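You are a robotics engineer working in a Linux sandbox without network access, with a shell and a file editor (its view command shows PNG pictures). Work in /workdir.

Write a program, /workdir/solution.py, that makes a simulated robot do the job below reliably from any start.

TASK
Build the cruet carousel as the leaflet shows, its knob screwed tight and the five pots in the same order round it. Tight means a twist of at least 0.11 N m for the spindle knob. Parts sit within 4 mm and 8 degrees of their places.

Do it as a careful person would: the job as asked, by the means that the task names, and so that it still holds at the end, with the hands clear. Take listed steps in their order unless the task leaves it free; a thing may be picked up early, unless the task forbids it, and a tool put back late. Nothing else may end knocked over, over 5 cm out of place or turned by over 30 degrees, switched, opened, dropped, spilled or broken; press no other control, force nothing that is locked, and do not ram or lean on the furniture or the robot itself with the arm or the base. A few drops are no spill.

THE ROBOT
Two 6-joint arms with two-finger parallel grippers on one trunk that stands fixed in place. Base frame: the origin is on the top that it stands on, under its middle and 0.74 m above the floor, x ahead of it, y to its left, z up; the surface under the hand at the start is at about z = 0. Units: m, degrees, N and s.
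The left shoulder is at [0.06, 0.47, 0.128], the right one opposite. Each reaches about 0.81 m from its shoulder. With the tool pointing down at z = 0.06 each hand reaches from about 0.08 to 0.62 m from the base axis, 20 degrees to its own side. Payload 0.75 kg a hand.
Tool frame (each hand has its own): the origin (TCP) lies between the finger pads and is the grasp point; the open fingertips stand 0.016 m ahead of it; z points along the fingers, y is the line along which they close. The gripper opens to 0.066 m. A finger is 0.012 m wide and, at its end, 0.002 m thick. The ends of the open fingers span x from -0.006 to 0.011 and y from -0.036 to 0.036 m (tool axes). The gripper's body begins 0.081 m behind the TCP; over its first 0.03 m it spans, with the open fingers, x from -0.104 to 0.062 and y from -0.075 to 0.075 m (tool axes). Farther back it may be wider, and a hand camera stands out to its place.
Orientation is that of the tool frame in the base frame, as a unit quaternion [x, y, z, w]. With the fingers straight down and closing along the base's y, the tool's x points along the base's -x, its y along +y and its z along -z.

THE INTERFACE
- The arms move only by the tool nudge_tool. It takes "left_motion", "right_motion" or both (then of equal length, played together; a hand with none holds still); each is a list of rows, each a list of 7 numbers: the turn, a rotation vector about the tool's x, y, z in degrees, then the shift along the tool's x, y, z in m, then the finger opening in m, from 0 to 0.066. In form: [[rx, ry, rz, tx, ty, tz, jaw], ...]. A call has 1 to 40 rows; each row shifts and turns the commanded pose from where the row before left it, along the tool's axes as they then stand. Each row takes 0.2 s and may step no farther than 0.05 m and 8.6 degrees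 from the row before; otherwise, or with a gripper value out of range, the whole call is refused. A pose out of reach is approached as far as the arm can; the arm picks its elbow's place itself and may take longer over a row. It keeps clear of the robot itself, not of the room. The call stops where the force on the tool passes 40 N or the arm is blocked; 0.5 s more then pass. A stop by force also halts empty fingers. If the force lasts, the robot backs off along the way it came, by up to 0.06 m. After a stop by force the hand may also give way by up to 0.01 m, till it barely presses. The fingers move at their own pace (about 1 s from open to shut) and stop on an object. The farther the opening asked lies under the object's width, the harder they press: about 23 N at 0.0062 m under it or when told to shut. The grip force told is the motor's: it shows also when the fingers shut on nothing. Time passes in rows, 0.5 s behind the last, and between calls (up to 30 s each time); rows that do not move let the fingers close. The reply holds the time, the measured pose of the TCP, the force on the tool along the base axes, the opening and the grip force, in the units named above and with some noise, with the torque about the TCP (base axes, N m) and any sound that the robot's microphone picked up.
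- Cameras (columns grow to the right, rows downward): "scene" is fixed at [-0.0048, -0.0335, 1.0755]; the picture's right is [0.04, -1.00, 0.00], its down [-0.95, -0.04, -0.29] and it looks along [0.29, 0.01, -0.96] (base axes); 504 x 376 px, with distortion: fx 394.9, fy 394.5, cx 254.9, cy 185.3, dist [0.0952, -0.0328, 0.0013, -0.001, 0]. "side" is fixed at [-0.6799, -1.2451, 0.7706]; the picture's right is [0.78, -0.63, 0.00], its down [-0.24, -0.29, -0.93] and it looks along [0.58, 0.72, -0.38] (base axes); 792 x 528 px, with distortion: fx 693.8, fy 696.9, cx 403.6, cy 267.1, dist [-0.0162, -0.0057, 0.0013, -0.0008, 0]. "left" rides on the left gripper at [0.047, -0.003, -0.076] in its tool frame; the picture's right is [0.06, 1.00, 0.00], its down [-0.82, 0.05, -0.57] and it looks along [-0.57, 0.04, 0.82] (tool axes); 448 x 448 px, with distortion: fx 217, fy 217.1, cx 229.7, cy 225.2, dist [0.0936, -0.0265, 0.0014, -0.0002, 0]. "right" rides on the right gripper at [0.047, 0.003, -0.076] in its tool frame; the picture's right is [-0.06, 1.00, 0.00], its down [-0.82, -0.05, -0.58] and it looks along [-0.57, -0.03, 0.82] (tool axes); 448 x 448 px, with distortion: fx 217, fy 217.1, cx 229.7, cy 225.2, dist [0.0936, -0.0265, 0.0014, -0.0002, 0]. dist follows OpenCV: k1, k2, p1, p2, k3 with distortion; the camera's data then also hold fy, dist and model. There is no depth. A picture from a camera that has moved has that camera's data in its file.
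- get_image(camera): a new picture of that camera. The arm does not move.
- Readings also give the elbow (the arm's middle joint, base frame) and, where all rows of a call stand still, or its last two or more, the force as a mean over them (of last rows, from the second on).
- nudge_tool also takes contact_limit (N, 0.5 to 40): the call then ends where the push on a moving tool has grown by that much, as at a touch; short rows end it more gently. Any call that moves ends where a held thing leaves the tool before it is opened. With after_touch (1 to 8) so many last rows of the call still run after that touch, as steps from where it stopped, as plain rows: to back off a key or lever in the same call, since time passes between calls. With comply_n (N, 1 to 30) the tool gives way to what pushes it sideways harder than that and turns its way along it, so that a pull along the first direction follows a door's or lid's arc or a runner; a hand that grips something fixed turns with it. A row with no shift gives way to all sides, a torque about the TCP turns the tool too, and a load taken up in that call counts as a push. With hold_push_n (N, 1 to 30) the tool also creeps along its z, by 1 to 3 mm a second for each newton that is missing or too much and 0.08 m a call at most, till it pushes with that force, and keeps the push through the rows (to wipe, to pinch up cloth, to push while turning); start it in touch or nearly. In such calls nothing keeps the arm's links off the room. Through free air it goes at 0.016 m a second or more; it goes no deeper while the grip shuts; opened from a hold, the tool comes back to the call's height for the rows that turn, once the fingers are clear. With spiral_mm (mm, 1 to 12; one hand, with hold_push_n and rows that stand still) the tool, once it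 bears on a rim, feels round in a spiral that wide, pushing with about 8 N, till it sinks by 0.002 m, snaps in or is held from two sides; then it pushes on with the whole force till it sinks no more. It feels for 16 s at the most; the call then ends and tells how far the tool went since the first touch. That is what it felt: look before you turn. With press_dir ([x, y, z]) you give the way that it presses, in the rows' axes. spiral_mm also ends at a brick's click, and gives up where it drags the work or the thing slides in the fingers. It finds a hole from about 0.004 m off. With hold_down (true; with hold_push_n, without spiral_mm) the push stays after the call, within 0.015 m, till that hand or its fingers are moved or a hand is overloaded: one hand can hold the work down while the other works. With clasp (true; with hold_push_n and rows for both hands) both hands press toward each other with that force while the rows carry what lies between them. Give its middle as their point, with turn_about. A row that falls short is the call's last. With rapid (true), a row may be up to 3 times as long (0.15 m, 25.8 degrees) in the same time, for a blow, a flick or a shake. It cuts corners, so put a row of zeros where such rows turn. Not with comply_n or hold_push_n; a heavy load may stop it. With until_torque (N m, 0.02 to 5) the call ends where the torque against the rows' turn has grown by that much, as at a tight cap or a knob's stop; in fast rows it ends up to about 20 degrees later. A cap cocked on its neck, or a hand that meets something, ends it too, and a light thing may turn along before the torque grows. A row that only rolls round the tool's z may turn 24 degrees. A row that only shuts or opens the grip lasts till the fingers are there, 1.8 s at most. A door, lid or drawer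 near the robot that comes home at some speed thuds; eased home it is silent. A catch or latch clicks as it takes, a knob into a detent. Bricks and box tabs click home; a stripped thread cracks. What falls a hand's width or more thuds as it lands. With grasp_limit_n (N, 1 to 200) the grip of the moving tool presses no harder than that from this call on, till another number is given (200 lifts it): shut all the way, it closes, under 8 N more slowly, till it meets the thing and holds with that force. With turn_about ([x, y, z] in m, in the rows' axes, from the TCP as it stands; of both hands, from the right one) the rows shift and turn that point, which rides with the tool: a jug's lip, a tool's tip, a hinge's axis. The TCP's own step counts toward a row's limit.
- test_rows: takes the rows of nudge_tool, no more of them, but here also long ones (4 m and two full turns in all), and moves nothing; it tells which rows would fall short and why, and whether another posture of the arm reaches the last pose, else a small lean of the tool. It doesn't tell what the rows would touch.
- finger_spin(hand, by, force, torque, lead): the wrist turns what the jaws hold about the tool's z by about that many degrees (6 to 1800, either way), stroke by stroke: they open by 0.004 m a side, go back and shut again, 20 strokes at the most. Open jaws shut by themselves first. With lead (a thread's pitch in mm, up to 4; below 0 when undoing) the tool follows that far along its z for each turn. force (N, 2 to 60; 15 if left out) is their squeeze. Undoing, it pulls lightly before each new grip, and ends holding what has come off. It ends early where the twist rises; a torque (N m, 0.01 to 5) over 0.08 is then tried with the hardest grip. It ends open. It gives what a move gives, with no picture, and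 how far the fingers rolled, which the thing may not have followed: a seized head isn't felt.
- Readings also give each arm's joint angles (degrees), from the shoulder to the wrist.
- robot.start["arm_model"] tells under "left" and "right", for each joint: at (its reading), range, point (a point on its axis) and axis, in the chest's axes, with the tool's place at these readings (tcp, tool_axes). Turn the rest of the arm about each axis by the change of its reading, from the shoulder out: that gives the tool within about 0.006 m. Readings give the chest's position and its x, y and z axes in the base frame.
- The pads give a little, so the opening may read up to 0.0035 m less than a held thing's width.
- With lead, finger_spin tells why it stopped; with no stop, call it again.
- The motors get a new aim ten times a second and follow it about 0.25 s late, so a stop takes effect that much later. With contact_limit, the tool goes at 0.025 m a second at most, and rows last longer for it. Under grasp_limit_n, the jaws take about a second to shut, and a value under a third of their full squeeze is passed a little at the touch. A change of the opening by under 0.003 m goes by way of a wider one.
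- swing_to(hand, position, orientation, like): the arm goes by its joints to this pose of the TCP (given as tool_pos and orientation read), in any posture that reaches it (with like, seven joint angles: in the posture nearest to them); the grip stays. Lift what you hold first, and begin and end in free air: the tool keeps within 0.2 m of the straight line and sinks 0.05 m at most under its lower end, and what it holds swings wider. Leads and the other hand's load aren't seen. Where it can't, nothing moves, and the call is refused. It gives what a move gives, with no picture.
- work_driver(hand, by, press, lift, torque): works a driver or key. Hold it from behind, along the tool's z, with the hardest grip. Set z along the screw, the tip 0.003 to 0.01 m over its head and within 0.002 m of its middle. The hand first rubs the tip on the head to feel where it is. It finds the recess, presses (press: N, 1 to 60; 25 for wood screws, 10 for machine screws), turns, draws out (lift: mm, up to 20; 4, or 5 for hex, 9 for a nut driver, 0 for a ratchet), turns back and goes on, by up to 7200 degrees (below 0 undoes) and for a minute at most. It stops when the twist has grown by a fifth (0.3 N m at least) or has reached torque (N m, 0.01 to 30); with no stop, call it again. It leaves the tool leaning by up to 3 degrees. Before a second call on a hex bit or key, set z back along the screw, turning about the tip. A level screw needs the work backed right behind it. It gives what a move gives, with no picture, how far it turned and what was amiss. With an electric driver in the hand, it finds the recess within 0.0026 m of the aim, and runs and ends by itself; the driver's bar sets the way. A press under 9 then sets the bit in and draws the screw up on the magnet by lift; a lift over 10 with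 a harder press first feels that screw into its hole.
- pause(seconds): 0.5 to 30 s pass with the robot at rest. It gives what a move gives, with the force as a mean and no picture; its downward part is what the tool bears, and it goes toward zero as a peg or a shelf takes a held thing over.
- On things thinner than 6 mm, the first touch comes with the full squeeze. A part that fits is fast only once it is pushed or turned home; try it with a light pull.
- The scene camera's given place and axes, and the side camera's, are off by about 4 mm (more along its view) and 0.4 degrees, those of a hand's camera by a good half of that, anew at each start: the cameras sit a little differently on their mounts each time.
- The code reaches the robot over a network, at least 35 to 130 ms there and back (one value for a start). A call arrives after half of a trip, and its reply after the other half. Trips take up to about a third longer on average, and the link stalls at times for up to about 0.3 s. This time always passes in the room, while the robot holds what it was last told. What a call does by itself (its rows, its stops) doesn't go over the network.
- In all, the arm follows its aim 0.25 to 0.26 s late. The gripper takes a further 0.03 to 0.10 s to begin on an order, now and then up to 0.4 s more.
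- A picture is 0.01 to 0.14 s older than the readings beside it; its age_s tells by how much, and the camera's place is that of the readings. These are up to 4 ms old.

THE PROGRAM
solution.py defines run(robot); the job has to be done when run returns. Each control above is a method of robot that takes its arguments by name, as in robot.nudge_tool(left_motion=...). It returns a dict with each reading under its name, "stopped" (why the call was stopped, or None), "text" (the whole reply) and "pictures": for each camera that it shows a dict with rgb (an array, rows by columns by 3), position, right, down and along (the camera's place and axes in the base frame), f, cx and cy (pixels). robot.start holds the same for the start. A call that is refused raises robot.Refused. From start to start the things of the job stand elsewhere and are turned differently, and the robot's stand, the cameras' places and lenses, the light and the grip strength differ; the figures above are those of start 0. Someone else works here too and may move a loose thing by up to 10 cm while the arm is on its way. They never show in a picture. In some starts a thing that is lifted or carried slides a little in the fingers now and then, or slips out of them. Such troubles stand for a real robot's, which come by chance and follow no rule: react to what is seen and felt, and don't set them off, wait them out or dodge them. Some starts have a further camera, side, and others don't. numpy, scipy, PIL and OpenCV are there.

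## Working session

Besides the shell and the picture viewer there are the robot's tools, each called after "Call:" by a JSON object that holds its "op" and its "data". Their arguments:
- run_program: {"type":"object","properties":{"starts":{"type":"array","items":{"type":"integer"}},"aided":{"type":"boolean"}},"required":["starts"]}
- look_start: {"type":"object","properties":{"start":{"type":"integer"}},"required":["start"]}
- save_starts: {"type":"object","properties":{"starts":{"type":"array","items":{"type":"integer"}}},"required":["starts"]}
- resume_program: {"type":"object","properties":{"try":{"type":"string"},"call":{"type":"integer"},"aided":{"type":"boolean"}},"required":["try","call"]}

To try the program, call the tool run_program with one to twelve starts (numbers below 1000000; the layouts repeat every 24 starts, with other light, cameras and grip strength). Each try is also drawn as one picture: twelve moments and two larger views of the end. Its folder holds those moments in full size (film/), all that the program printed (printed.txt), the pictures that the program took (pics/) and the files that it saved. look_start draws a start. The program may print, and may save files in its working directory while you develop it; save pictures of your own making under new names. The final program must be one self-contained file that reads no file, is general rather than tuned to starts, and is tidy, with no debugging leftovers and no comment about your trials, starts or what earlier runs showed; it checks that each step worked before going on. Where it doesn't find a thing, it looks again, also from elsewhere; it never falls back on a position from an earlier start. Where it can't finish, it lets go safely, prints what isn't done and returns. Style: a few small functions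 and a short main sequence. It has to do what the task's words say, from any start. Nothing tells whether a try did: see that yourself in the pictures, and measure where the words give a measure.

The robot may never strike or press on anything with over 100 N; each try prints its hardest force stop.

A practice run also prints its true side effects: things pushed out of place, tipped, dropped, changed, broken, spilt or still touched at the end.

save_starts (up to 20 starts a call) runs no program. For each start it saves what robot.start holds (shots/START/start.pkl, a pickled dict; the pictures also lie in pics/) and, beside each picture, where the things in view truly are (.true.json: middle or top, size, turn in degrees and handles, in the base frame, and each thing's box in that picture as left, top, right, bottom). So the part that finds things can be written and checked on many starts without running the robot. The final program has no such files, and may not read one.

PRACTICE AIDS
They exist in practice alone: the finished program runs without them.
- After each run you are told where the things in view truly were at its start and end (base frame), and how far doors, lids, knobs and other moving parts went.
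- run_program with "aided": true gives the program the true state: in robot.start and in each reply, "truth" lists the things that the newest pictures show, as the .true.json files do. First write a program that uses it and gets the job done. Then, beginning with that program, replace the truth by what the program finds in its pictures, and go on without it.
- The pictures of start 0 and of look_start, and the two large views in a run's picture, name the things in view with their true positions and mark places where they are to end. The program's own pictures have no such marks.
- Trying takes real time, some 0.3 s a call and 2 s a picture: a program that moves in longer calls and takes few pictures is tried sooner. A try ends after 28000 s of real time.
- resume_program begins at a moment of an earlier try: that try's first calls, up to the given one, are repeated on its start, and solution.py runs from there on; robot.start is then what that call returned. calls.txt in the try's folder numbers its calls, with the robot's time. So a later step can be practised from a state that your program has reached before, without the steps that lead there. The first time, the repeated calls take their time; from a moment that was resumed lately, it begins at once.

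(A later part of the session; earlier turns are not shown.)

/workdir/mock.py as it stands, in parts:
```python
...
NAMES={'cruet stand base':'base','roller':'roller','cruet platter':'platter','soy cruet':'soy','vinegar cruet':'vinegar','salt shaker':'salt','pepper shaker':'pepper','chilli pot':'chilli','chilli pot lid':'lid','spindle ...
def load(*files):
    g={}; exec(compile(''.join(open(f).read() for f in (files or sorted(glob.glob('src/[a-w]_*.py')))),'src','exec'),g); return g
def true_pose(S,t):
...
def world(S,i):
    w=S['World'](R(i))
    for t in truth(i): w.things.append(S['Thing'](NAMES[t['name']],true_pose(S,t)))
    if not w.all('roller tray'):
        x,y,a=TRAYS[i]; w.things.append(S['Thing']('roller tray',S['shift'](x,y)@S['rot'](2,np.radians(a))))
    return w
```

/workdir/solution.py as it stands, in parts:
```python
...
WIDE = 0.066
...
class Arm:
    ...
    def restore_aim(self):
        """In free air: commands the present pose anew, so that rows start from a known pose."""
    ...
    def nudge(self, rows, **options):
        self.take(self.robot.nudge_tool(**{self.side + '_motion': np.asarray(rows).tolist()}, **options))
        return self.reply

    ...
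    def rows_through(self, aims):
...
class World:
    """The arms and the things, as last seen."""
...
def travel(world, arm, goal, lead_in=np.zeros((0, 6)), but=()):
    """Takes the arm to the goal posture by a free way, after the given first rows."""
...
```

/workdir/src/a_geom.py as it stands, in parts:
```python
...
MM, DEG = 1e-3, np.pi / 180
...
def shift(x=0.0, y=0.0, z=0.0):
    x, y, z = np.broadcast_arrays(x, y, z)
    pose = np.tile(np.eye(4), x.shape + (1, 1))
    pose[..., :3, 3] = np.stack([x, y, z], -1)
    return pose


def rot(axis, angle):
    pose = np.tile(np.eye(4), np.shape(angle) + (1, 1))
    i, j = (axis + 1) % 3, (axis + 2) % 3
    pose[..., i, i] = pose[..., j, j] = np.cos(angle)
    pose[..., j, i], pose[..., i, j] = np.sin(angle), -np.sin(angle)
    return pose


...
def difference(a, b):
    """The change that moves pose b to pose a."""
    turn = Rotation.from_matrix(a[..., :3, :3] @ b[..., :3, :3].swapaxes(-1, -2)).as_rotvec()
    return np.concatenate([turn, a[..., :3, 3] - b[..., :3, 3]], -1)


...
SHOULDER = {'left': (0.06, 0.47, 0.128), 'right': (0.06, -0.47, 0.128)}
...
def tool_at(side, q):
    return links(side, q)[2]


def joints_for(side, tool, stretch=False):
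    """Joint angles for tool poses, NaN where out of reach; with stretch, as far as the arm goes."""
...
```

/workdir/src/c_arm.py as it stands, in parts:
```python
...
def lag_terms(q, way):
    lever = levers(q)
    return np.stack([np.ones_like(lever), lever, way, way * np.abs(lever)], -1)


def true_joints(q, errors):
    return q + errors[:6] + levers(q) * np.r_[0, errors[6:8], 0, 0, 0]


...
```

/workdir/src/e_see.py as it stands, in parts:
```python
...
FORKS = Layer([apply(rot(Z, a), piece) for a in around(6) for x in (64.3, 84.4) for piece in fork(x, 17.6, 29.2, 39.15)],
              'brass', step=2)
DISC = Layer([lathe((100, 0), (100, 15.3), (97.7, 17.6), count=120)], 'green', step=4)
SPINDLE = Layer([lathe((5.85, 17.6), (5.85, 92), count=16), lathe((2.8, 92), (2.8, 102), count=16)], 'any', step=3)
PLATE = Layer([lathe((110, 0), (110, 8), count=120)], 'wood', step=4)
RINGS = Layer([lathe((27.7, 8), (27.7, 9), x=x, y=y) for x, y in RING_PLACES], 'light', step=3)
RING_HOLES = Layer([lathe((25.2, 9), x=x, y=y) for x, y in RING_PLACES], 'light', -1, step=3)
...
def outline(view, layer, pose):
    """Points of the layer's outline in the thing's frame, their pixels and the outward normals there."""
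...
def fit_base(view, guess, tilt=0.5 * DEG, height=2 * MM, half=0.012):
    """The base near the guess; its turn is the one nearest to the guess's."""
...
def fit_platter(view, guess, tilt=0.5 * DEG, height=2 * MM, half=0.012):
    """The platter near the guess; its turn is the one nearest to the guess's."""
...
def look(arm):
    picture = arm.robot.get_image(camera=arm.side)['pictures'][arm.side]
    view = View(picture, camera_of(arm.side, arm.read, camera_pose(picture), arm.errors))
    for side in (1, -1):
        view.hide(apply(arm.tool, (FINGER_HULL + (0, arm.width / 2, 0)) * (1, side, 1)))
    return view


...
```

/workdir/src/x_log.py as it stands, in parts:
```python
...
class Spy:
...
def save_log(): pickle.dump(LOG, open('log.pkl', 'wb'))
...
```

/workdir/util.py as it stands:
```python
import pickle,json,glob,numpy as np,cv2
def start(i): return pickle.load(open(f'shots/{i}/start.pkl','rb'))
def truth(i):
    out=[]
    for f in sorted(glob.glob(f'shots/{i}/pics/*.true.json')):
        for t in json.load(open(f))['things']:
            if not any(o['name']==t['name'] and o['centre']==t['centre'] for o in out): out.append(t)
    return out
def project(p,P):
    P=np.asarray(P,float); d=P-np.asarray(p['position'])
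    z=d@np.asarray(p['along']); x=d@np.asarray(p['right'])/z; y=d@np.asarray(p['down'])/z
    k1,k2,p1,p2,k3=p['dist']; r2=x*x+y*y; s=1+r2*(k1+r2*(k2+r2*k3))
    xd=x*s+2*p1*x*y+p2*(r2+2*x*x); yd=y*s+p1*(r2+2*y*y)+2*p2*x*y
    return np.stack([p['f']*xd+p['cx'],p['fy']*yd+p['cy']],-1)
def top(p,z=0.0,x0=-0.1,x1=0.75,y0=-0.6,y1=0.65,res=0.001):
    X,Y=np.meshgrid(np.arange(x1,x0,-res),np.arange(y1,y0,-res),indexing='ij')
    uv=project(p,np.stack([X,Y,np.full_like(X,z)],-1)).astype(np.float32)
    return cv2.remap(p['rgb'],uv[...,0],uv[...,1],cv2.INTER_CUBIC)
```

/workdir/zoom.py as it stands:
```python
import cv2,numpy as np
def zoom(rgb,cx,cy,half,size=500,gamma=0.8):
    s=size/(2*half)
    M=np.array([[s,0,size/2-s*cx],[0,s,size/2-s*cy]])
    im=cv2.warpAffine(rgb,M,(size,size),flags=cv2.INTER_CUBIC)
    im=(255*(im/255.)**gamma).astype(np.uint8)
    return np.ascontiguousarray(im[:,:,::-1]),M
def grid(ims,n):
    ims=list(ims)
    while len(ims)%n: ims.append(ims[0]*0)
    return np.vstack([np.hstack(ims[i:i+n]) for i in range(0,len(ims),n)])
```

View /workdir/runs/007_start0/film.png

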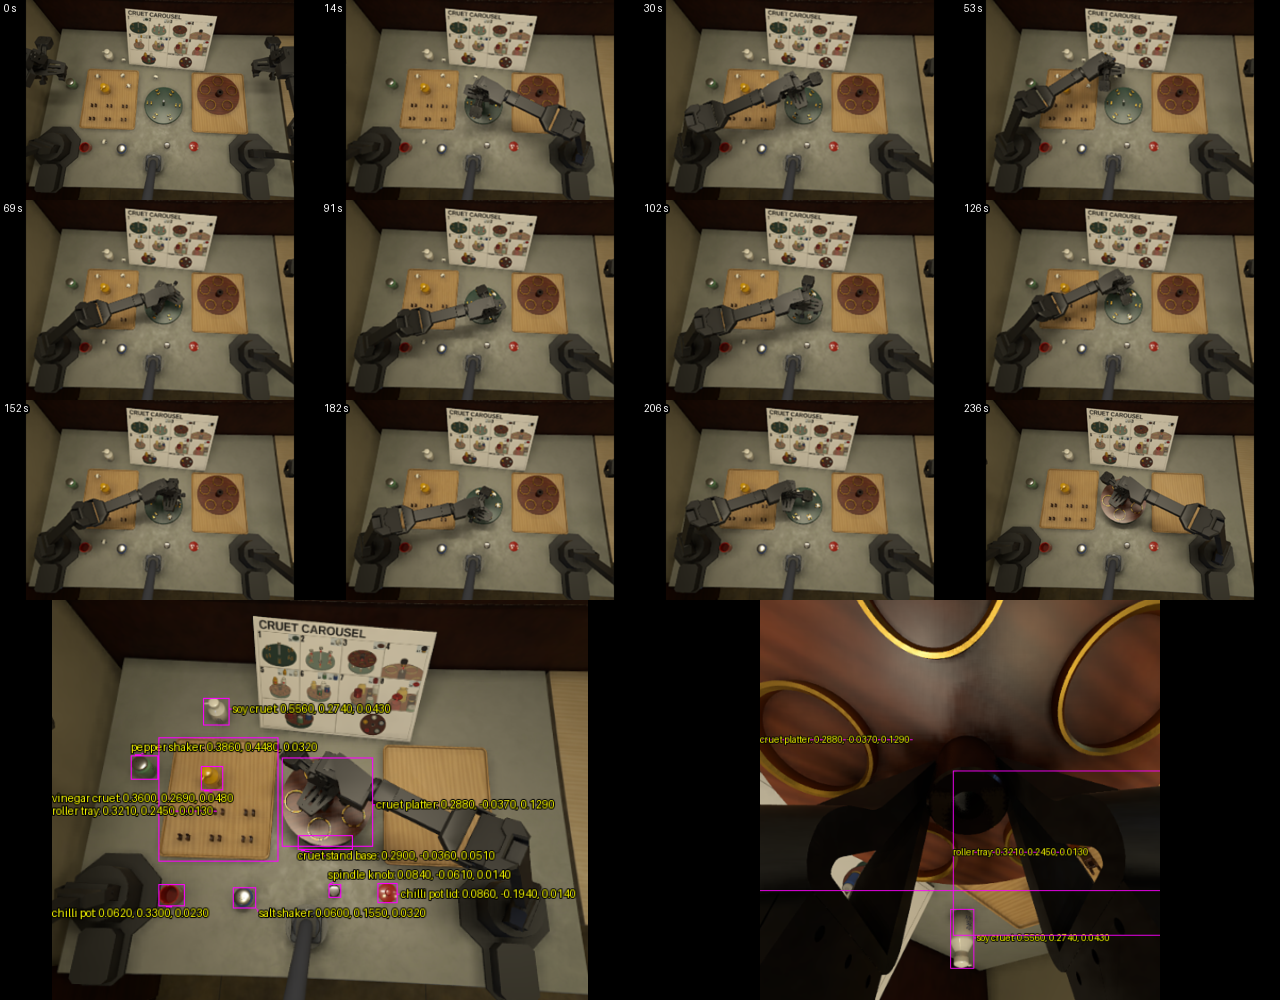

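```bash
cd /workdir && cat > dv.py <<'EOF'
import mock,pickle,numpy as np,cv2,glob,sys,time
from zoom import zoom,grid
S=mock.load(); globals().update(S)
np.set_printoptions(precision=2,suppress=True,linewidth=220)
def log(run): return pickle.load(open(glob.glob('runs/%03d_*/log.pkl'%run)[0],'rb'))
class FakeArm:
    def __init__(s,e,errors=None):
        s.side=e['kw']['camera']; a=e['arms'][s.side]; s.read=a['read']; s.errors=a['errors'] if errors is None else errors; s.width=a['width']; s.in_hand=a['in_hand']; s.kind=a['held']
        s.robot=s; s.e=e; s.tool=tool_at(s.side,true_joints(s.read,s.errors))
    def get_image(s,camera): return s.e['r']
def view_of(e,errors=None): a=FakeArm(e,errors); return look(a),a
def tr(e,kind=None):
    t=e['r'].get('truth') or []; t=t['things'] if isinstance(t,dict) else t
    return [(mock.NAMES[x['name']],mock.true_pose(S,x)) for x in t if x['name'] in mock.NAMES and kind in (None,mock.NAMES[x['name']])]
def draw(view,items,c=(224,150),half=224,size=500,mask=True):
    rgb=view.picture['rgb'].copy()
    im,M=zoom(rgb,c[0],c[1],half,size)
    if mask:
        for k in cv2.findContours(1-view.free,cv2.RETR_LIST,cv2.CHAIN_APPROX_NONE)[0]: cv2.polylines(im,[np.round(k[:,0]@M[:,:2].T+M[:,2]).astype(np.int32)],True,(120,120,0),1)
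    for layers,pose,col in items:
        for l in layers:
            for u in outline(view,l,pose)[1]@M[:,:2].T+M[:,2]:
                if 0<=u[0]<size-1 and 0<=u[1]<size-1: im[int(u[1]+.5),int(u[0]+.5)]=col
    return im
EOF
cat > t1.py <<'EOF'
from dv import *
L=log(7); ims=[]
for n in (9,11,30,47,100,117):
    e=L[n-1]; v,a=view_of(e); g=[p for k,p,f in e['things'] if k=='base'][0]
    f=fit_base(v,g,1*DEG,3*MM); print(n,f.support,difference(f.pose,tr(e,'base')[0][1])/([DEG]*3+[MM]*3))
    ims.append(draw(v,[([DISC,FORKS,SPINDLE],f.pose,(255,0,255))],(224,150),170,560))
cv2.imwrite('v/a.png',grid(ims,3))
for e,nx in zip(L[22:62],L[23:63]):
    if e['name']!='nudge_tool' or 'left_motion' not in e['kw']: continue
    a=nx['arms']['left']; print(e['n'],len(e['kw']['left_motion']),a['read']/DEG,(a['read']-e['arms']['left']['read'])/DEG,a['way'].astype(int),(a['read']-a['aim'])/DEG)
EOF
python3 t1.py
```

```text
9 0.8395061728395061 [-0.5  -0.21 -0.15 -0.17 -2.53  1.2 ]
11 0.8949152542372881 [ 0.11 -0.04  0.7  -0.12  0.62  0.5 ]
30 0.4793814432989691 [ 0.19 -0.26  2.36  0.12  1.54  0.58]
47 0.6940509915014165 [-0.14 -0.06 -1.23 -1.07 -0.92 -0.38]
100 0.5552486187845304 [-0.02 -0.05 -1.51 -2.23 -1.74  0.07]
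117 0.6605263157894737 [-0.02  0.01 -1.11 -2.16 -0.03 -0.11]
23 30 [-50.13  38.82  52.13  -2.61  79.67 133.5 ] [ 12.34  10.97 -11.33   1.08   1.3  222.2 ] [ 1  1 -1  1  1  1] [-0.19  0.62  0.31  0.08  0.29 -0.41]
25 4 [-54.23  39.07  62.34  11.19  64.19 132.8 ] [ -4.1    0.25  10.21  13.8  -15.48  -0.7 ] [ 1  1 -1  1 -1 -1] [ 0.14  0.57 -0.66 -0.45  0.81  0.45]
26 4 [-53.6   42.32  62.2   11.79  61.02 132.3 ] [ 0.63  3.25 -0.14  0.6  -3.17 -0.5 ] [ 1  1 -1  1 -1  1] [-0.15  0.43  0.24 -0.48  0.92  0.08]
27 4 [-53.09  45.32  61.57  12.5   58.19 132.8 ] [ 0.51  3.   -0.63  0.7  -2.83  0.5 ] [ 1  1 -1  1 -1  1] [-0.24  0.23  0.7   0.02  0.25 -0.26]
28 1 [-53.08  45.4   61.54  12.71  57.97 132.8 ] [ 0.02  0.09 -0.03  0.21 -0.22  0.  ] [-1  1 -1 -1  1  1] [-0.22  0.31  0.67  0.23  0.03 -0.26]
29 9 [-64.24  46.23  49.63   8.19  66.66 146.8 ] [-11.16   0.83 -11.91  -4.52   8.69  14.  ] [-1  1 -1 -1  1  1] [ 0.2   1.    0.19 -0.15  0.19 -0.29]
31 3 [-64.39  46.71  49.64   7.4   66.18 149.4 ] [-0.15  0.48  0.01 -0.79 -0.48  2.6 ] [-1  1  1  1 -1 -1] [ 0.21  0.7  -0.71 -0.11  0.6   0.34]
32 3 [-64.31  46.95  49.53   7.3   65.85 149.2 ] [ 0.08  0.24 -0.11 -0.1  -0.33 -0.2 ] [-1  1  1  1 -1 -1] [ 0.31  0.7  -0.64 -0.2   0.42  0.22]
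33 3 [-64.59  46.96  50.11   7.6   65.62 149.4 ] [-0.28  0.01  0.58  0.31 -0.23  0.2 ] [-1  1  1  1 -1 -1] [ 0.07  0.67 -0.01  0.06  0.1   0.38]
34 3 [-64.51  46.96  50.05   7.4   65.87 149.1 ] [ 0.08 -0.01 -0.06 -0.21  0.25 -0.3 ] [ 1  1  1  1 -1 -1] [ 0.09  0.64  0.39 -0.05  0.12  0.13]
35 5 [-64.64  47.35  51.25   7.79  63.41 148.2 ] [-0.13  0.4   1.2   0.39 -2.46 -0.9 ] [ 1  1  1  1 -1 -1] [-0.41 -0.2  -0.96 -0.03  1.65  0.02]
36 1 [-65.02  47.22  51.57   7.39  62.3  148.2 ] [-0.38 -0.14  0.32 -0.4  -1.11  0.  ] [-1 -1  1  1  1 -1] [-0.79 -0.33 -0.64 -0.43  0.54  0.02]
37 5 [-66.12  40.69  53.01   7.5   66.76 147.7 ] [-1.1  -6.52  1.44  0.1   4.46 -0.5 ] [ 1 -1  1 -1  1 -1] [ 0.    3.36 -0.98  0.09  0.29 -0.07]
38 6 [-63.08  31.03  62.18  -2.29  67.   118.4 ] [  3.04  -9.66   9.17  -9.79   0.24 -29.3 ] [ 1 -1  1 -1  1 -1] [-0.12  2.65 -0.09  0.24  0.24  0.41]
40 18 [-42.63  24.67  73.92  -3.31  80.88  15.  ] [  20.44   -6.36   11.73   -1.02   13.88 -103.4 ] [ 1 -1  1 -1  1 -1] [-0.13  2.76 -0.58  0.19 -0.    0.39]
42 3 [-42.4   23.46  85.51  -3.3   71.43  11.5 ] [ 0.23 -1.21 11.6   0.01 -9.45 -3.5 ] [ 1  1  1  1 -1  1] [-0.16  2.7  -0.54  0.17  0.58  0.25]
43 4 [-42.36  25.66  88.14  -3.38  66.15  11.7 ] [ 0.04  2.2   2.62 -0.09 -5.28  0.2 ] [ 1  1  1  1 -1 -1] [-0.14  0.5  -0.57  0.05  0.57 -0.23]
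44 4 [-42.32  27.43  90.2   -3.41  62.    11.7 ] [ 0.04  1.77  2.06 -0.02 -4.15  0.  ] [ 1  1  1  1 -1 -1] [-0.09  0.31 -0.27 -0.06  0.26  0.37]
45 1 [-42.31  27.47  90.21  -3.11  61.96  11.2 ] [ 0.01  0.04  0.01  0.3  -0.04 -0.5 ] [-1  1  1 -1 -1 -1] [-0.09  0.36 -0.27  0.24  0.22 -0.13]
46 20 [-71.59  46.86  44.62  -3.3   89.35 -96.2 ] [ -29.27   19.38  -45.59   -0.19   27.39 -107.4 ] [-1  1  1 -1 -1 -1] [ 0.11  0.38 -0.29  0.08  0.55  0.26]
48 3 [-71.75  47.81  45.94  -3.18  86.6  -98.9 ] [-0.16  0.96  1.32  0.11 -2.76 -2.7 ] [-1  1  1  1 -1 -1] [ 0.2   0.62  0.03 -0.13  0.41  0.41]
49 3 [-71.83  47.95  44.92  -2.91  87.05 -99.3 ] [-0.08  0.14 -1.02  0.27  0.46 -0.4 ] [-1  1  1  1 -1 -1] [ 0.17  0.95 -0.73  0.04  0.77  0.08]
50 3 [-71.75  47.94  45.61  -3.08  86.45 -98.8 ] [ 0.07 -0.01  0.69 -0.17 -0.6   0.5 ] [-1  1  1  1 -1 -1] [ 0.25  1.22 -0.54 -0.05  0.37  0.47]
51 3 [-71.87  47.91  46.32  -3.19  85.97 -99.2 ] [-0.12 -0.03  0.7  -0.11 -0.48 -0.4 ] [-1  1  1  1 -1  1] [ 0.16  1.46  0.16 -0.17 -0.27  0.16]
52 4 [-71.87  48.02  47.94  -2.89  83.29 -98.8 ] [ 0.    0.11  1.63  0.3  -2.68  0.4 ] [-1  1  1  1 -1  1] [ 0.15  0.98 -1.32  0.07  1.04  0.03]
53 1 [-71.89  48.19  48.05  -3.    83.16 -98.8 ] [-0.02  0.17  0.11 -0.11 -0.13  0.  ] [-1  1 -1  1  1  1] [ 0.13  1.15 -1.21 -0.04  0.92  0.03]
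54 5 [-71.95  47.66  38.03  -2.88  93.87 -98.8 ] [ -0.06  -0.52 -10.02   0.11  10.7    0.  ] [ 1 -1  1 -1 -1  1] [ 0.14  1.49 -0.86  0.01  0.59 -0.24]
55 7 [-70.05  33.77  53.63  -3.52  82.04 -57.8 ] [  1.9  -13.89  15.59  -0.63 -11.82  41.  ] [ 1 -1  1 -1 -1  1] [-0.27  2.86 -0.31  0.2   0.36 -0.33]
57 11 [-32.19  24.34  74.65  -3.3   80.77 -87.5 ] [ 37.86  -9.44  21.02   0.22  -1.27 -29.7 ] [ 1 -1  1  1 -1 -1] [-0.36  2.74 -0.23 -0.04 -0.01  0.15]
59 3 [-34.08  26.03  79.75  -3.19  73.57 -80.1 ] [-1.89  1.69  5.1   0.1  -7.2   7.4 ] [-1  1  1 -1 -1  1] [ 0.16  0.36 -0.24  0.03  0.41 -0.3 ]
60 5 [-34.27  28.89  82.3   -3.19  68.65 -79.9 ] [-0.19  2.87  2.55  0.   -4.92  0.2 ] [ 1  1  1 -1 -1 -1] [-0.04  0.42 -0.43  0.26  0.52 -0.12]
61 4 [-33.93  30.81  84.17  -3.61  64.79 -80.  ] [ 0.34  1.92  1.87 -0.42 -3.86 -0.1 ] [ 1  1  1 -1 -1 -1] [-0.18  0.41 -0.52 -0.1   0.56  0.23]
62 1 [-33.92  30.81  84.27  -3.4   64.59 -80.5 ] [ 0.02  0.    0.09  0.21 -0.2  -0.5 ] [-1  1 -1  1  1  1] [-0.16  0.41 -0.43  0.11  0.36 -0.27]
```

View /workdir/v/a.png

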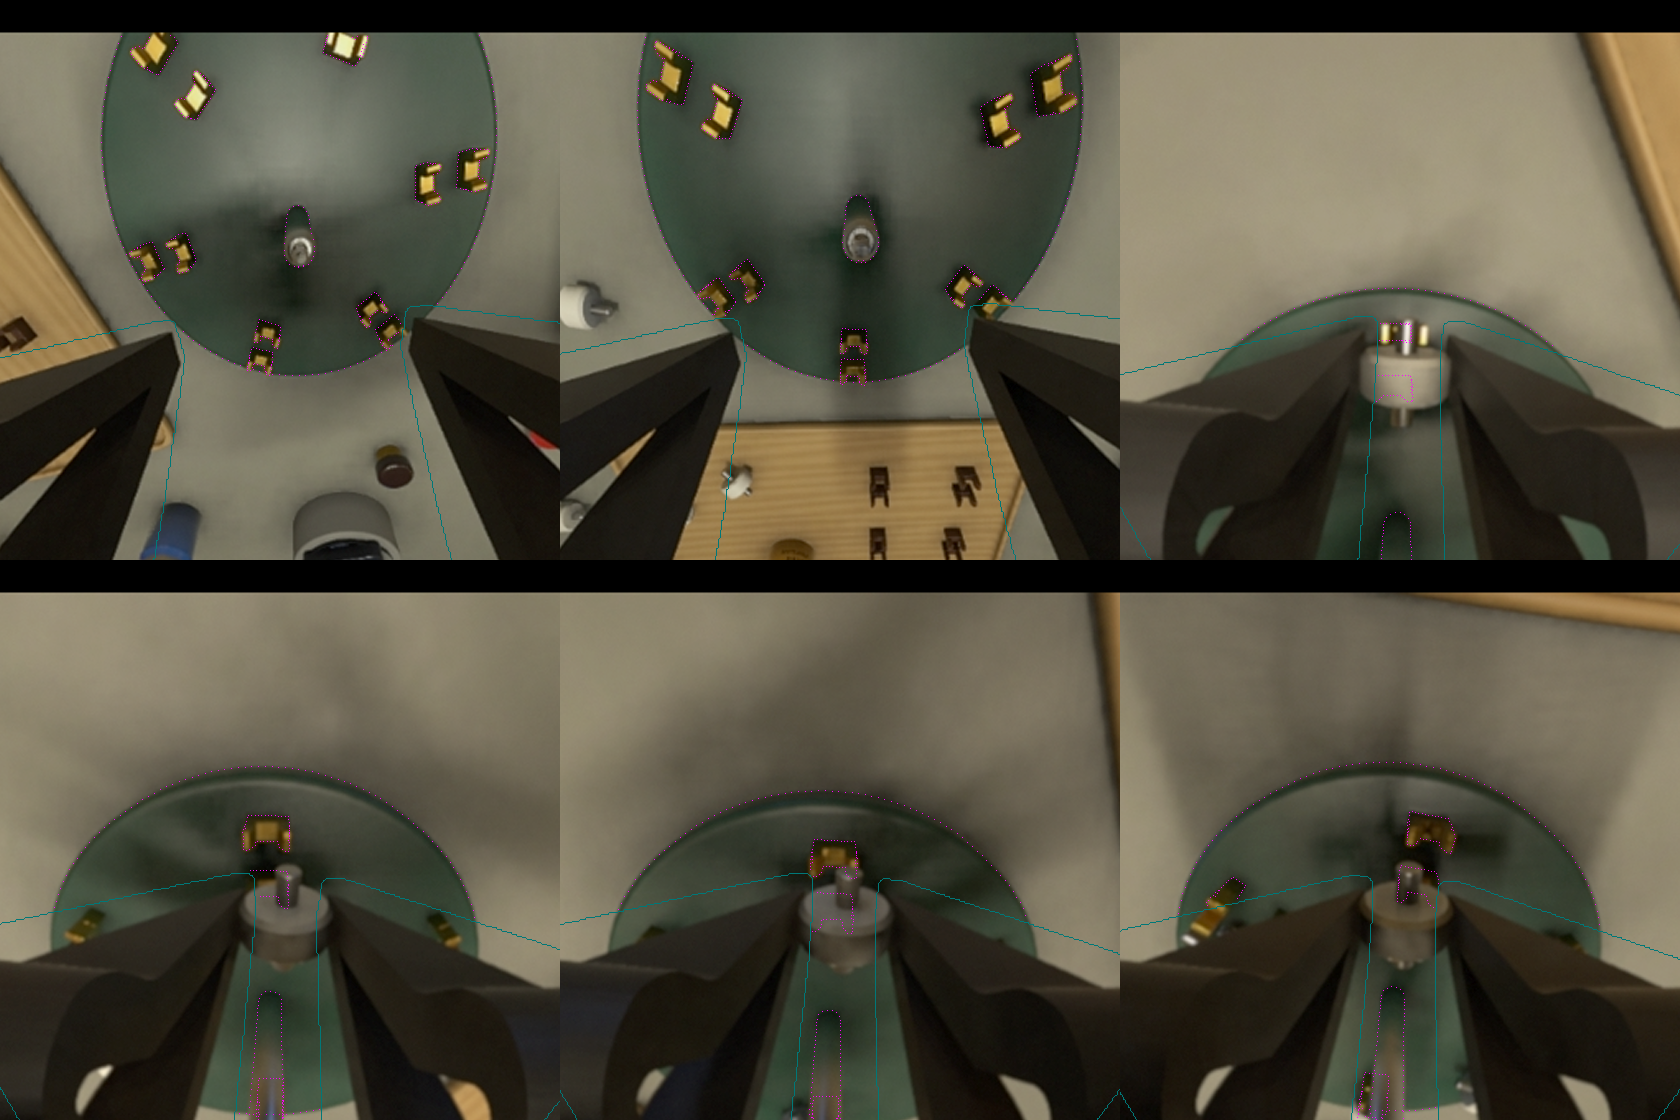

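```bash
cd /workdir && cat > m2.py <<'EOF'
def run(robot):
    robot = Spy(robot); world = robot.world = World(robot); arm = world.arms[0]
    arm.restore_aim()
    def raw(aims):
        arm.nudge(arm.rows_through(list(aims))); arm.aim = aims[-1]
        return (arm.read - arm.aim) / DEG
    q = np.array([-55, 28, 60, 0, 80, 30]) * DEG
    travel(world, arm, q)
    step = np.array([0.06, 0.25, 0.15, 0.1, -0.12, 0.1]) * DEG
    for s, n in ((1, 10), (-1, 20), (1, 20)):
        for i in range(n): print('ramp', s, raw([arm.aim + s * step]), arm.read / DEG)
    top = np.array([-55, 28, 60, 0, 80, 30]) * DEG
    d = np.array([0.15, 1.2, 0.6, 0.3, -1.8, 0.3]) * DEG
    for n in (1, 2, 4, 8, 3):
        raw(np.linspace(arm.aim, top - 3 * d, 4)[1:])
        raw(np.linspace(arm.aim, top, 5)[1:])
        for k in range(4): print('desc', n, raw(np.linspace(arm.aim, arm.aim + d, n + 1)[1:]))
    robot.pause(seconds=3); arm.nudge([[0] * 6 + [WIDE]]); print('later', (arm.read - arm.aim) / DEG)
    save_log()
EOF
cat src/[a-w]_*.py src/x_log.py m2.py > solution.py
```

```text
(no output)
```

Call:
{"op": "run_program", "data": {"starts": [0]}}

```text
start 0: the program ran to its end; ended at 88 s after 84 calls; force stops 0; side effects: none; picture: runs/008_start0/film.png
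truly, at the start (base frame, m): cruet stand base middle [0.29, -0.037, 0.051], turned -93.0 degrees; roller middle [0.093, 0.25, 0.012], turned -102.0 degrees; roller middle [0.448, 0.191, 0.017], turned 45.0 degrees; roller middle [0.44, 0.326, 0.017], turned -90.0 degrees; roller middle [0.391, 0.155, 0.017], turned -55.0 degrees; roller middle [0.544, 0.195, 0.012], turned 6.0 degrees; roller middle [0.45, 0.011, 0.012], turned 167.0 degrees; cruet platter middle [0.361, -0.325, 0.028], turned -90.0 degrees; soy cruet middle [0.556, 0.274, 0.043], turned 97.0 degrees; vinegar cruet middle [0.36, 0.269, 0.048], turned 161.0 degrees; salt shaker middle [0.06, 0.155, 0.032], turned -53.0 degrees; pepper shaker middle [0.386, 0.448, 0.032], turned -172.0 degrees; chilli pot middle [0.062, 0.33, 0.023], turned -141.0 degrees; chilli pot lid middle [0.086, -0.194, 0.014], turned 171.0 degrees; spindle knob middle [0.084, -0.061, 0.014], turned -60.0 degrees; platter tray middle [0.321, -0.325, 0.006], turned -90.0 degrees
truly, at the end (base frame, m): cruet stand base middle [0.29, -0.037, 0.051], turned -93.0 degrees; roller middle [0.093, 0.25, 0.012], turned -102.0 degrees; roller middle [0.448, 0.191, 0.017], turned 45.0 degrees; roller middle [0.44, 0.326, 0.017], turned -90.0 degrees; roller middle [0.391, 0.155, 0.017], turned -55.0 degrees; roller middle [0.544, 0.195, 0.012], turned 6.0 degrees; roller middle [0.45, 0.011, 0.012], turned 167.0 degrees; cruet platter middle [0.361, -0.325, 0.028], turned -90.0 degrees; soy cruet middle [0.556, 0.274, 0.043], turned 97.0 degrees; vinegar cruet middle [0.36, 0.269, 0.048], turned 161.0 degrees; salt shaker middle [0.06, 0.155, 0.032], turned -53.0 degrees; pepper shaker middle [0.386, 0.448, 0.032], turned -172.0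 degrees; chilli pot middle [0.062, 0.33, 0.023], turned -141.0 degrees; chilli pot lid middle [0.086, -0.194, 0.014], turned 171.0 degrees; spindle knob middle [0.084, -0.061, 0.014], turned -60.0 degrees; cruet carousel leaflet middle [0.606, -0.052, 0.133], turned -94.0 degrees
-55.61  28.07  58.83  -1.11  80.44  29.6 ]
ramp 1 [ 0.02  1.36  0.35 -0.29  0.07  0.05] [-55.52  28.04  58.85  -1.11  80.37  29.7 ]
ramp 1 [-0.04  1.11  0.2  -0.19  0.2  -0.05] [-55.52  28.04  58.85  -0.91  80.38  29.7 ]
ramp 1 [-0.08  0.84  0.25 -0.28  0.12 -0.15] [-55.5   28.03  59.05  -0.9   80.18  29.7 ]
ramp 1 [-0.13  0.6   0.11  0.02  0.25 -0.25] [-55.49  28.03  59.06  -0.5   80.19  29.7 ]
ramp 1 [-0.18  0.34  0.01 -0.07  0.33 -0.35] [-55.48  28.02  59.11  -0.49  80.15  29.7 ]
ramp 1 [-0.16  0.38  0.04  0.12  0.13 -0.35] [-55.4   28.31  59.29  -0.2   79.83  29.8 ]
ramp 1 [-0.15  0.23  0.22  0.01  0.08 -0.45] [-55.33  28.42  59.62  -0.21  79.66  29.8 ]
ramp 1 [-0.22  0.14  0.24  0.1  -0.05 -0.05] [-55.34  28.57  59.79  -0.02  79.41  30.3 ]
ramp 1 [-0.21  0.24  0.23  0.03  0.13  0.05] [-55.27  28.92  59.93   0.01  79.47  30.5 ]
ramp 1 [-0.2   0.17  0.16 -0.08  0.04 -0.05] [-55.2   29.1   60.01   0.    79.26  30.5 ]
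ramp 1 [-0.17  0.11  0.37  0.11 -0.07 -0.05] [-55.11  29.29  60.37   0.29  79.03  30.6 ]
ramp 1 [-0.22  0.42  0.29  0.02 -0.03 -0.15] [-55.1   29.86  60.44   0.3   78.95  30.6 ]
ramp 1 [-0.26  0.26  0.13 -0.07  0.1  -0.15] [-55.08  29.94  60.43   0.31  78.96  30.7 ]
ramp 1 [-0.31  0.31 -0.05  0.13  0.18 -0.25] [-55.07  30.25  60.4    0.61  78.92  30.7 ]
ramp 1 [-0.2   0.51 -0.07  0.02  0.16 -0.15] [-54.9   30.69  60.53   0.6   78.78  30.9 ]
ramp 1 [-0.14  0.3   0.   -0.07  0.18 -0.25] [-54.78  30.73  60.75   0.61  78.68  30.9 ]
ramp 1 [-0.17  0.38 -0.13  0.04  0.3  -0.35] [-54.75  31.06  60.77   0.82  78.68  30.9 ]
desc 1 [-0.13  0.48 -0.48 -0.39  0.78  0.1 ]
desc 1 [-0.23  0.23 -0.17 -0.01  0.66 -0.2 ]
desc 1 [-0.16  0.38 -0.28 -0.3   0.63 -0.3 ]
desc 1 [-0.28  0.49 -0.56  0.01  0.79 -0.2 ]
desc 2 [-0.07  0.46 -0.48 -0.31  0.74  0.1 ]
desc 2 [-0.17  0.18  0.11 -0.09  0.22 -0.2 ]
desc 2 [-0.23  0.31 -0.09 -0.09  0.15 -0.4 ]
desc 2 [-0.12  0.31 -0.25 -0.21  0.59  0.  ]
desc 4 [-0.09  0.5  -0.3  -0.31  0.45  0.  ]
desc 4 [-0.02  0.4  -0.35 -0.41  0.59  0.  ]
desc 4 [-0.17  0.43 -0.17 -0.01  0.46 -0.3 ]
desc 4 [-0.24  0.8  -0.61 -0.11  0.84 -0.1 ]
desc 8 [-0.18  0.75 -0.26  0.09  0.56 -0.1 ]
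desc 8 [-0.01  0.42 -0.2  -0.2   0.34 -0.1 ]
desc 8 [-0.13  0.31  0.11 -0.09 -0.05 -0.3 ]
desc 8 [-0.06  0.61 -0.37 -0.29  0.37 -0.2 ]
desc 3 [-0.19  0.49 -0.29 -0.01  0.36  0.  ]
desc 3 [-0.08  0.62 -0.46 -0.29  0.37  0.  ]
desc 3 [-0.2   0.74 -0.41 -0.02  0.22 -0.3 ]
desc 3 [-0.18  0.7  -0.58 -0.19  0.56  0.  ]
later [-0.07  0.82 -0.39 -0.19  0.35  0.  ]
```

```bash
cd /workdir && cat runs/008_start0/printed.txt | head -52
```

```text
ramp 1 [-0.09  0.21  0.67  0.02 -0.21 -0.15] [-55.21  28.64  60.22  -0.1   79.25  30.2 ]
ramp 1 [-0.17  0.05  0.54  0.01 -0.27 -0.25] [-55.23  28.73  60.24  -0.01  79.07  30.2 ]
ramp 1 [-0.2   0.39  0.39 -0.08 -0.14 -0.25] [-55.2   29.32  60.24   0.    79.08  30.3 ]
ramp 1 [-0.17  0.37  0.27  0.02 -0.02 -0.35] [-55.11  29.55  60.27   0.2   79.08  30.3 ]
ramp 1 [-0.2   0.18  0.35 -0.07 -0.14 -0.35] [-55.08  29.61  60.5    0.21  78.84  30.4 ]
ramp 1 [-0.27  0.19  0.23  0.12 -0.02 -0.45] [-55.09  29.87  60.53   0.5   78.84  30.4 ]
ramp 1 [-0.25  0.4   0.11  0.02  0.15 -0.45] [-55.01  30.33  60.56   0.5   78.89  30.5 ]
ramp 1 [-0.17  0.42 -0.06 -0.07  0.16 -0.35] [-54.87  30.6   60.54   0.51  78.78  30.7 ]
ramp 1 [-0.23  0.28  0.05  0.03  0.04 -0.05] [-54.87  30.72  60.8    0.71  78.54  31.1 ]
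ramp 1 [-0.22  0.34  0.15 -0.08  0.   -0.15] [-54.8   31.02  61.05   0.7   78.38  31.1 ]
ramp -1 [-0.15  0.62  0.28  0.02 -0.04 -0.05] [-54.79  31.05  61.03   0.7   78.46  31.1 ]
ramp -1 [-0.1   0.87  0.44  0.12 -0.05  0.05] [-54.8   31.05  61.04   0.7   78.57  31.1 ]
ramp -1 [-0.03  1.11  0.47  0.23  0.11  0.15] [-54.79  31.04  60.92   0.71  78.85  31.1 ]
ramp -1 [-0.09  1.34  0.55  0.32  0.12  0.15] [-54.91  31.02  60.85   0.7   78.98  31.  ]
ramp -1 [-0.04  1.57  0.68  0.31 -0.    0.25] [-54.92  31.01  60.83   0.59  78.98  31.  ]
ramp -1 [-0.07  1.83  0.44  0.42  0.28 -0.15] [-55.01  31.01  60.44   0.6   79.38  30.5 ]
ramp -1 [-0.    2.09  0.36  0.12  0.23 -0.05] [-55.    31.02  60.21   0.2   79.45  30.5 ]
ramp -1 [0.04 2.31 0.45 0.21 0.16 0.05] [-55.02  30.99  60.15   0.19  79.5   30.5 ]
ramp -1 [0.07 2.53 0.47 0.24 0.28 0.15] [-55.05  30.96  60.02   0.12  79.74  30.5 ]
ramp -1 [0.11 2.76 0.55 0.23 0.19 0.25] [-55.07  30.95  59.95   0.01  79.77  30.5 ]
ramp -1 [ 0.14  2.75  0.42 -0.08  0.28  0.35] [-55.1   30.68  59.67  -0.4   79.98  30.5 ]
ramp -1 [ 0.22  2.88  0.54 -0.17  0.13  0.45] [-55.08  30.57  59.64  -0.59  79.95  30.5 ]
ramp -1 [ 0.16  3.    0.49 -0.08  0.13  0.55] [-55.2   30.43  59.44  -0.6   80.07  30.5 ]
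ramp -1 [0.   2.76 0.64 0.21 0.1  0.05] [-55.42  29.94  59.44  -0.41  80.16  29.9 ]
ramp -1 [0.08 2.91 0.7  0.02 0.1  0.15] [-55.4   29.84  59.35  -0.7   80.28  29.9 ]
ramp -1 [ 0.11  2.2   0.83  0.11 -0.16  0.25] [-55.43  28.88  59.33  -0.71  80.14  29.9 ]
ramp -1 [ 0.08  2.4   0.87  0.21 -0.06  0.25] [-55.52  28.83  59.22  -0.71  80.36  29.8 ]
ramp -1 [ 0.16  2.62  0.95  0.12 -0.14  0.35] [-55.5   28.81  59.15  -0.9   80.4   29.8 ]
ramp -1 [0.04 2.82 0.66 0.23 0.27 0.25] [-55.68  28.76  58.71  -0.89  80.93  29.6 ]
ramp -1 [ 0.08  2.56  0.74  0.32 -0.21  0.35] [-55.7   28.24  58.64  -0.9   80.57  29.6 ]
ramp 1 [ 0.01  2.15  0.98  0.21 -0.47  0.25] [-55.71  28.08  59.03  -0.91  80.19  29.6 ]
ramp 1 [-0.07  1.87  0.67  0.01 -0.05  0.15] [-55.73  28.05  58.87  -1.01  80.49  29.6 ]
ramp 1 [-0.01  1.64  0.48 -0.19  0.02  0.05] [-55.61  28.07  58.83  -1.11  80.44  29.6 ]
ramp 1 [ 0.02  1.36  0.35 -0.29  0.07  0.05] [-55.52  28.04  58.85  -1.11  80.37  29.7 ]
ramp 1 [-0.04  1.11  0.2  -0.19  0.2  -0.05] [-55.52  28.04  58.85  -0.91  80.38  29.7 ]
ramp 1 [-0.08  0.84  0.25 -0.28  0.12 -0.15] [-55.5   28.03  59.05  -0.9   80.18  29.7 ]
ramp 1 [-0.13  0.6   0.11  0.02  0.25 -0.25] [-55.49  28.03  59.06  -0.5   80.19  29.7 ]
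ramp 1 [-0.18  0.34  0.01 -0.07  0.33 -0.35] [-55.48  28.02  59.11  -0.49  80.15  29.7 ]
ramp 1 [-0.16  0.38  0.04  0.12  0.13 -0.35] [-55.4   28.31  59.29  -0.2   79.83  29.8 ]
ramp 1 [-0.15  0.23  0.22  0.01  0.08 -0.45] [-55.33  28.42  59.62  -0.21  79.66  29.8 ]
ramp 1 [-0.22  0.14  0.24  0.1  -0.05 -0.05] [-55.34  28.57  59.79  -0.02  79.41  30.3 ]
ramp 1 [-0.21  0.24  0.23  0.03  0.13  0.05] [-55.27  28.92  59.93   0.01  79.47  30.5 ]
ramp 1 [-0.2   0.17  0.16 -0.08  0.04 -0.05] [-55.2   29.1   60.01   0.    79.26  30.5 ]
ramp 1 [-0.17  0.11  0.37  0.11 -0.07 -0.05] [-55.11  29.29  60.37   0.29  79.03  30.6 ]
ramp 1 [-0.22  0.42  0.29  0.02 -0.03 -0.15] [-55.1   29.86  60.44   0.3   78.95  30.6 ]
ramp 1 [-0.26  0.26  0.13 -0.07  0.1  -0.15] [-55.08  29.94  60.43   0.31  78.96  30.7 ]
ramp 1 [-0.31  0.31 -0.05  0.13  0.18 -0.25] [-55.07  30.25  60.4    0.61  78.92  30.7 ]
ramp 1 [-0.2   0.51 -0.07  0.02  0.16 -0.15] [-54.9   30.69  60.53   0.6   78.78  30.9 ]
ramp 1 [-0.14  0.3   0.   -0.07  0.18 -0.25] [-54.78  30.73  60.75   0.61  78.68  30.9 ]
ramp 1 [-0.17  0.38 -0.13  0.04  0.3  -0.35] [-54.75  31.06  60.77   0.82  78.68  30.9 ]
desc 1 [-0.13  0.48 -0.48 -0.39  0.78  0.1 ]
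desc 1 [-0.23  0.23 -0.17 -0.01  0.66 -0.2 ]
```

```bash
cd /workdir && cat > t2.py <<'EOF'
from dv import *
import re
D=np.array([[float(x) for x in re.findall(r'-?\d+\.\d*',l)] for l in open('runs/008_start0/printed.txt') if l.startswith('desc')])
q=np.array([-55,30,61,0,77,30])*DEG
E=np.array([(rot(Z,55*DEG)@tool_at('left',q+d*DEG)-rot(Z,55*DEG)@tool_at('left',q))[:3,3]/MM for d in D-D.mean(0)]); print('desc std',E.std(0))
def samples(L):
    out=[]
    for e,nx in zip(L,L[1:]):
        if e['name']!='nudge_tool' or 'arms' not in e: continue
        side=[k for k in e['kw'] if 'motion' in k][0][:-7]; a0=e['arms'][side]; a=nx['arms'][side]
        if not a['known'] or len(e['kw'][side+'_motion'])<3 or e['r']['stopped']: continue
        rows=np.array(e['kw'][side+'_motion']); T=tool_at(side,a0['aim']); Q=[a0['aim']]
        for r in rows:
            M=shift(*r[3:6]); M[:3,:3]=Rotation.from_rotvec(r[:3],degrees=True).as_matrix(); T=T@M; Q.append(joints_for(side,T,True))
        Q=np.array(Q)
        if np.isnan(Q).any(): continue
        last=Q[-1]-Q[-3]
        ok=(last*a['way']>0.3*DEG)&((a['read']-a0['read'])*a['way']>1*DEG)
        out.append((side,a['read'],a['way'],a['read']-a['aim'],ok,a['held'],tool_at(side,a['read'])[2,3]))
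    return out
if __name__=='__main__':
  for run in map(int,sys.argv[1:]):
    Sm=samples(log(run))
    for side in SHOULDER:
      for j in range(6):
        s=[x for x in Sm if x[0]==side and x[4][j] and x[5]!='platter' and x[6]>0.045]
        if len(s)<5: continue
        A=np.array([lag_terms(x[1],x[2])[j] for x in s]); y=np.array([x[3][j] for x in s])/DEG
        c=np.linalg.solve(A.T@A+np.diag([1e-3,0.003,1e-3,0.003]),A.T@y); print(run,side,j,len(s),c,'res %.2f'%(y-A@c).std(),'lever',A[:,1].min().round(2),A[:,1].max().round(2))
EOF
python3 t2.py 7
```

```text
desc std [0.62 0.48 1.08]
7 left 0 20 [-1.77  0.    1.5   0.  ] res 6.56 lever 0.0 0.0
7 left 1 33 [-2.61 11.66 -3.26  5.79] res 1.45 lever 0.1 0.45
7 left 2 41 [ 2.36 -7.35 -1.65  3.56] res 0.38 lever 0.26 0.33
7 left 3 7 [  -4.38 -115.87   -1.1   109.03] res 6.53 lever -0.03 0.04
7 left 4 39 [ 0.15  0.59 -0.35  0.59] res 0.36 lever -0.03 0.08
7 left 5 29 [ 0.1   0.   -0.33  0.  ] res 0.24 lever 0.0 0.0
7 right 1 9 [ 0.57  1.78 -0.39 -1.34] res 0.23 lever 0.11 0.39
7 right 2 8 [ 0.37 -0.43 -2.26  5.94] res 0.42 lever 0.25 0.3
7 right 4 7 [ 0.18 -1.39 -0.22  2.32] res 0.19 lever -0.01 0.07
7 right 5 5 [-0.03  0.   -0.29  0.  ] res 0.13 lever -0.0 -0.0
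```

```bash
cd /workdir && sed -i "s/if len(s)<5: continue/s=[x for x in s if abs(x[3][j])<4.5*DEG]\n        if len(s)<5: continue/; s/np.diag(\[1e-3,0.003,1e-3,0.003\])/np.diag([1e-2,0.03,1e-2,0.03])/" t2.py && python3 t2.py 7 && cat > t1.py <<'EOF'
from dv import *
L=log(7); ims=[]
for n in (129,135):
    e=L[n-1]; print(e['name']); v,a=view_of(e); g=tr(e,'platter')[0][1]
    f=fit_platter(v,g,2*DEG,3*MM); print(n,f.support,difference(f.pose,g)/([DEG]*3+[MM]*3))
    ims.append(draw(v,[([PLATE,RINGS,RING_HOLES],f.pose,(255,0,255))],(224,150 if n<130 else 200),150 if n<130 else 224,800))
cv2.imwrite('v/a.png',grid(ims,2))
EOF
python3 t1.py
```

```text
desc std [0.62 0.48 1.08]
7 left 0 19 [-0.05  0.   -0.23  0.  ] res 0.19 lever 0.0 0.0
7 left 1 32 [ 0.37  3.29 -0.41 -2.18] res 0.20 lever 0.1 0.45
7 left 2 41 [ 0.77 -2.06 -0.62  0.13] res 0.40 lever 0.26 0.33
7 left 3 6 [-0.13  0.28 -0.23  0.14] res 0.13 lever -0.03 0.01
7 left 4 39 [ 0.16  0.31 -0.34  0.29] res 0.36 lever -0.03 0.08
7 left 5 29 [ 0.1   0.   -0.33  0.  ] res 0.24 lever 0.0 0.0
7 right 1 9 [ 0.65  1.36 -0.43 -1.06] res 0.24 lever 0.11 0.39
7 right 2 8 [ 0.18  0.12 -0.82  0.88] res 0.45 lever 0.25 0.3
7 right 4 7 [ 0.18 -0.2  -0.18  0.36] res 0.21 lever -0.01 0.07
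7 right 5 5 [-0.03  0.   -0.29  0.  ] res 0.13 lever -0.0 -0.0
get_image
129 0.8580645161290322 [ 0.24  1.2   0.92  1.57  1.   -2.55]
get_image
135 0.31273408239700373 [ 0.06 -0.76 -0.66 -2.36 -0.93 -1.02]
```

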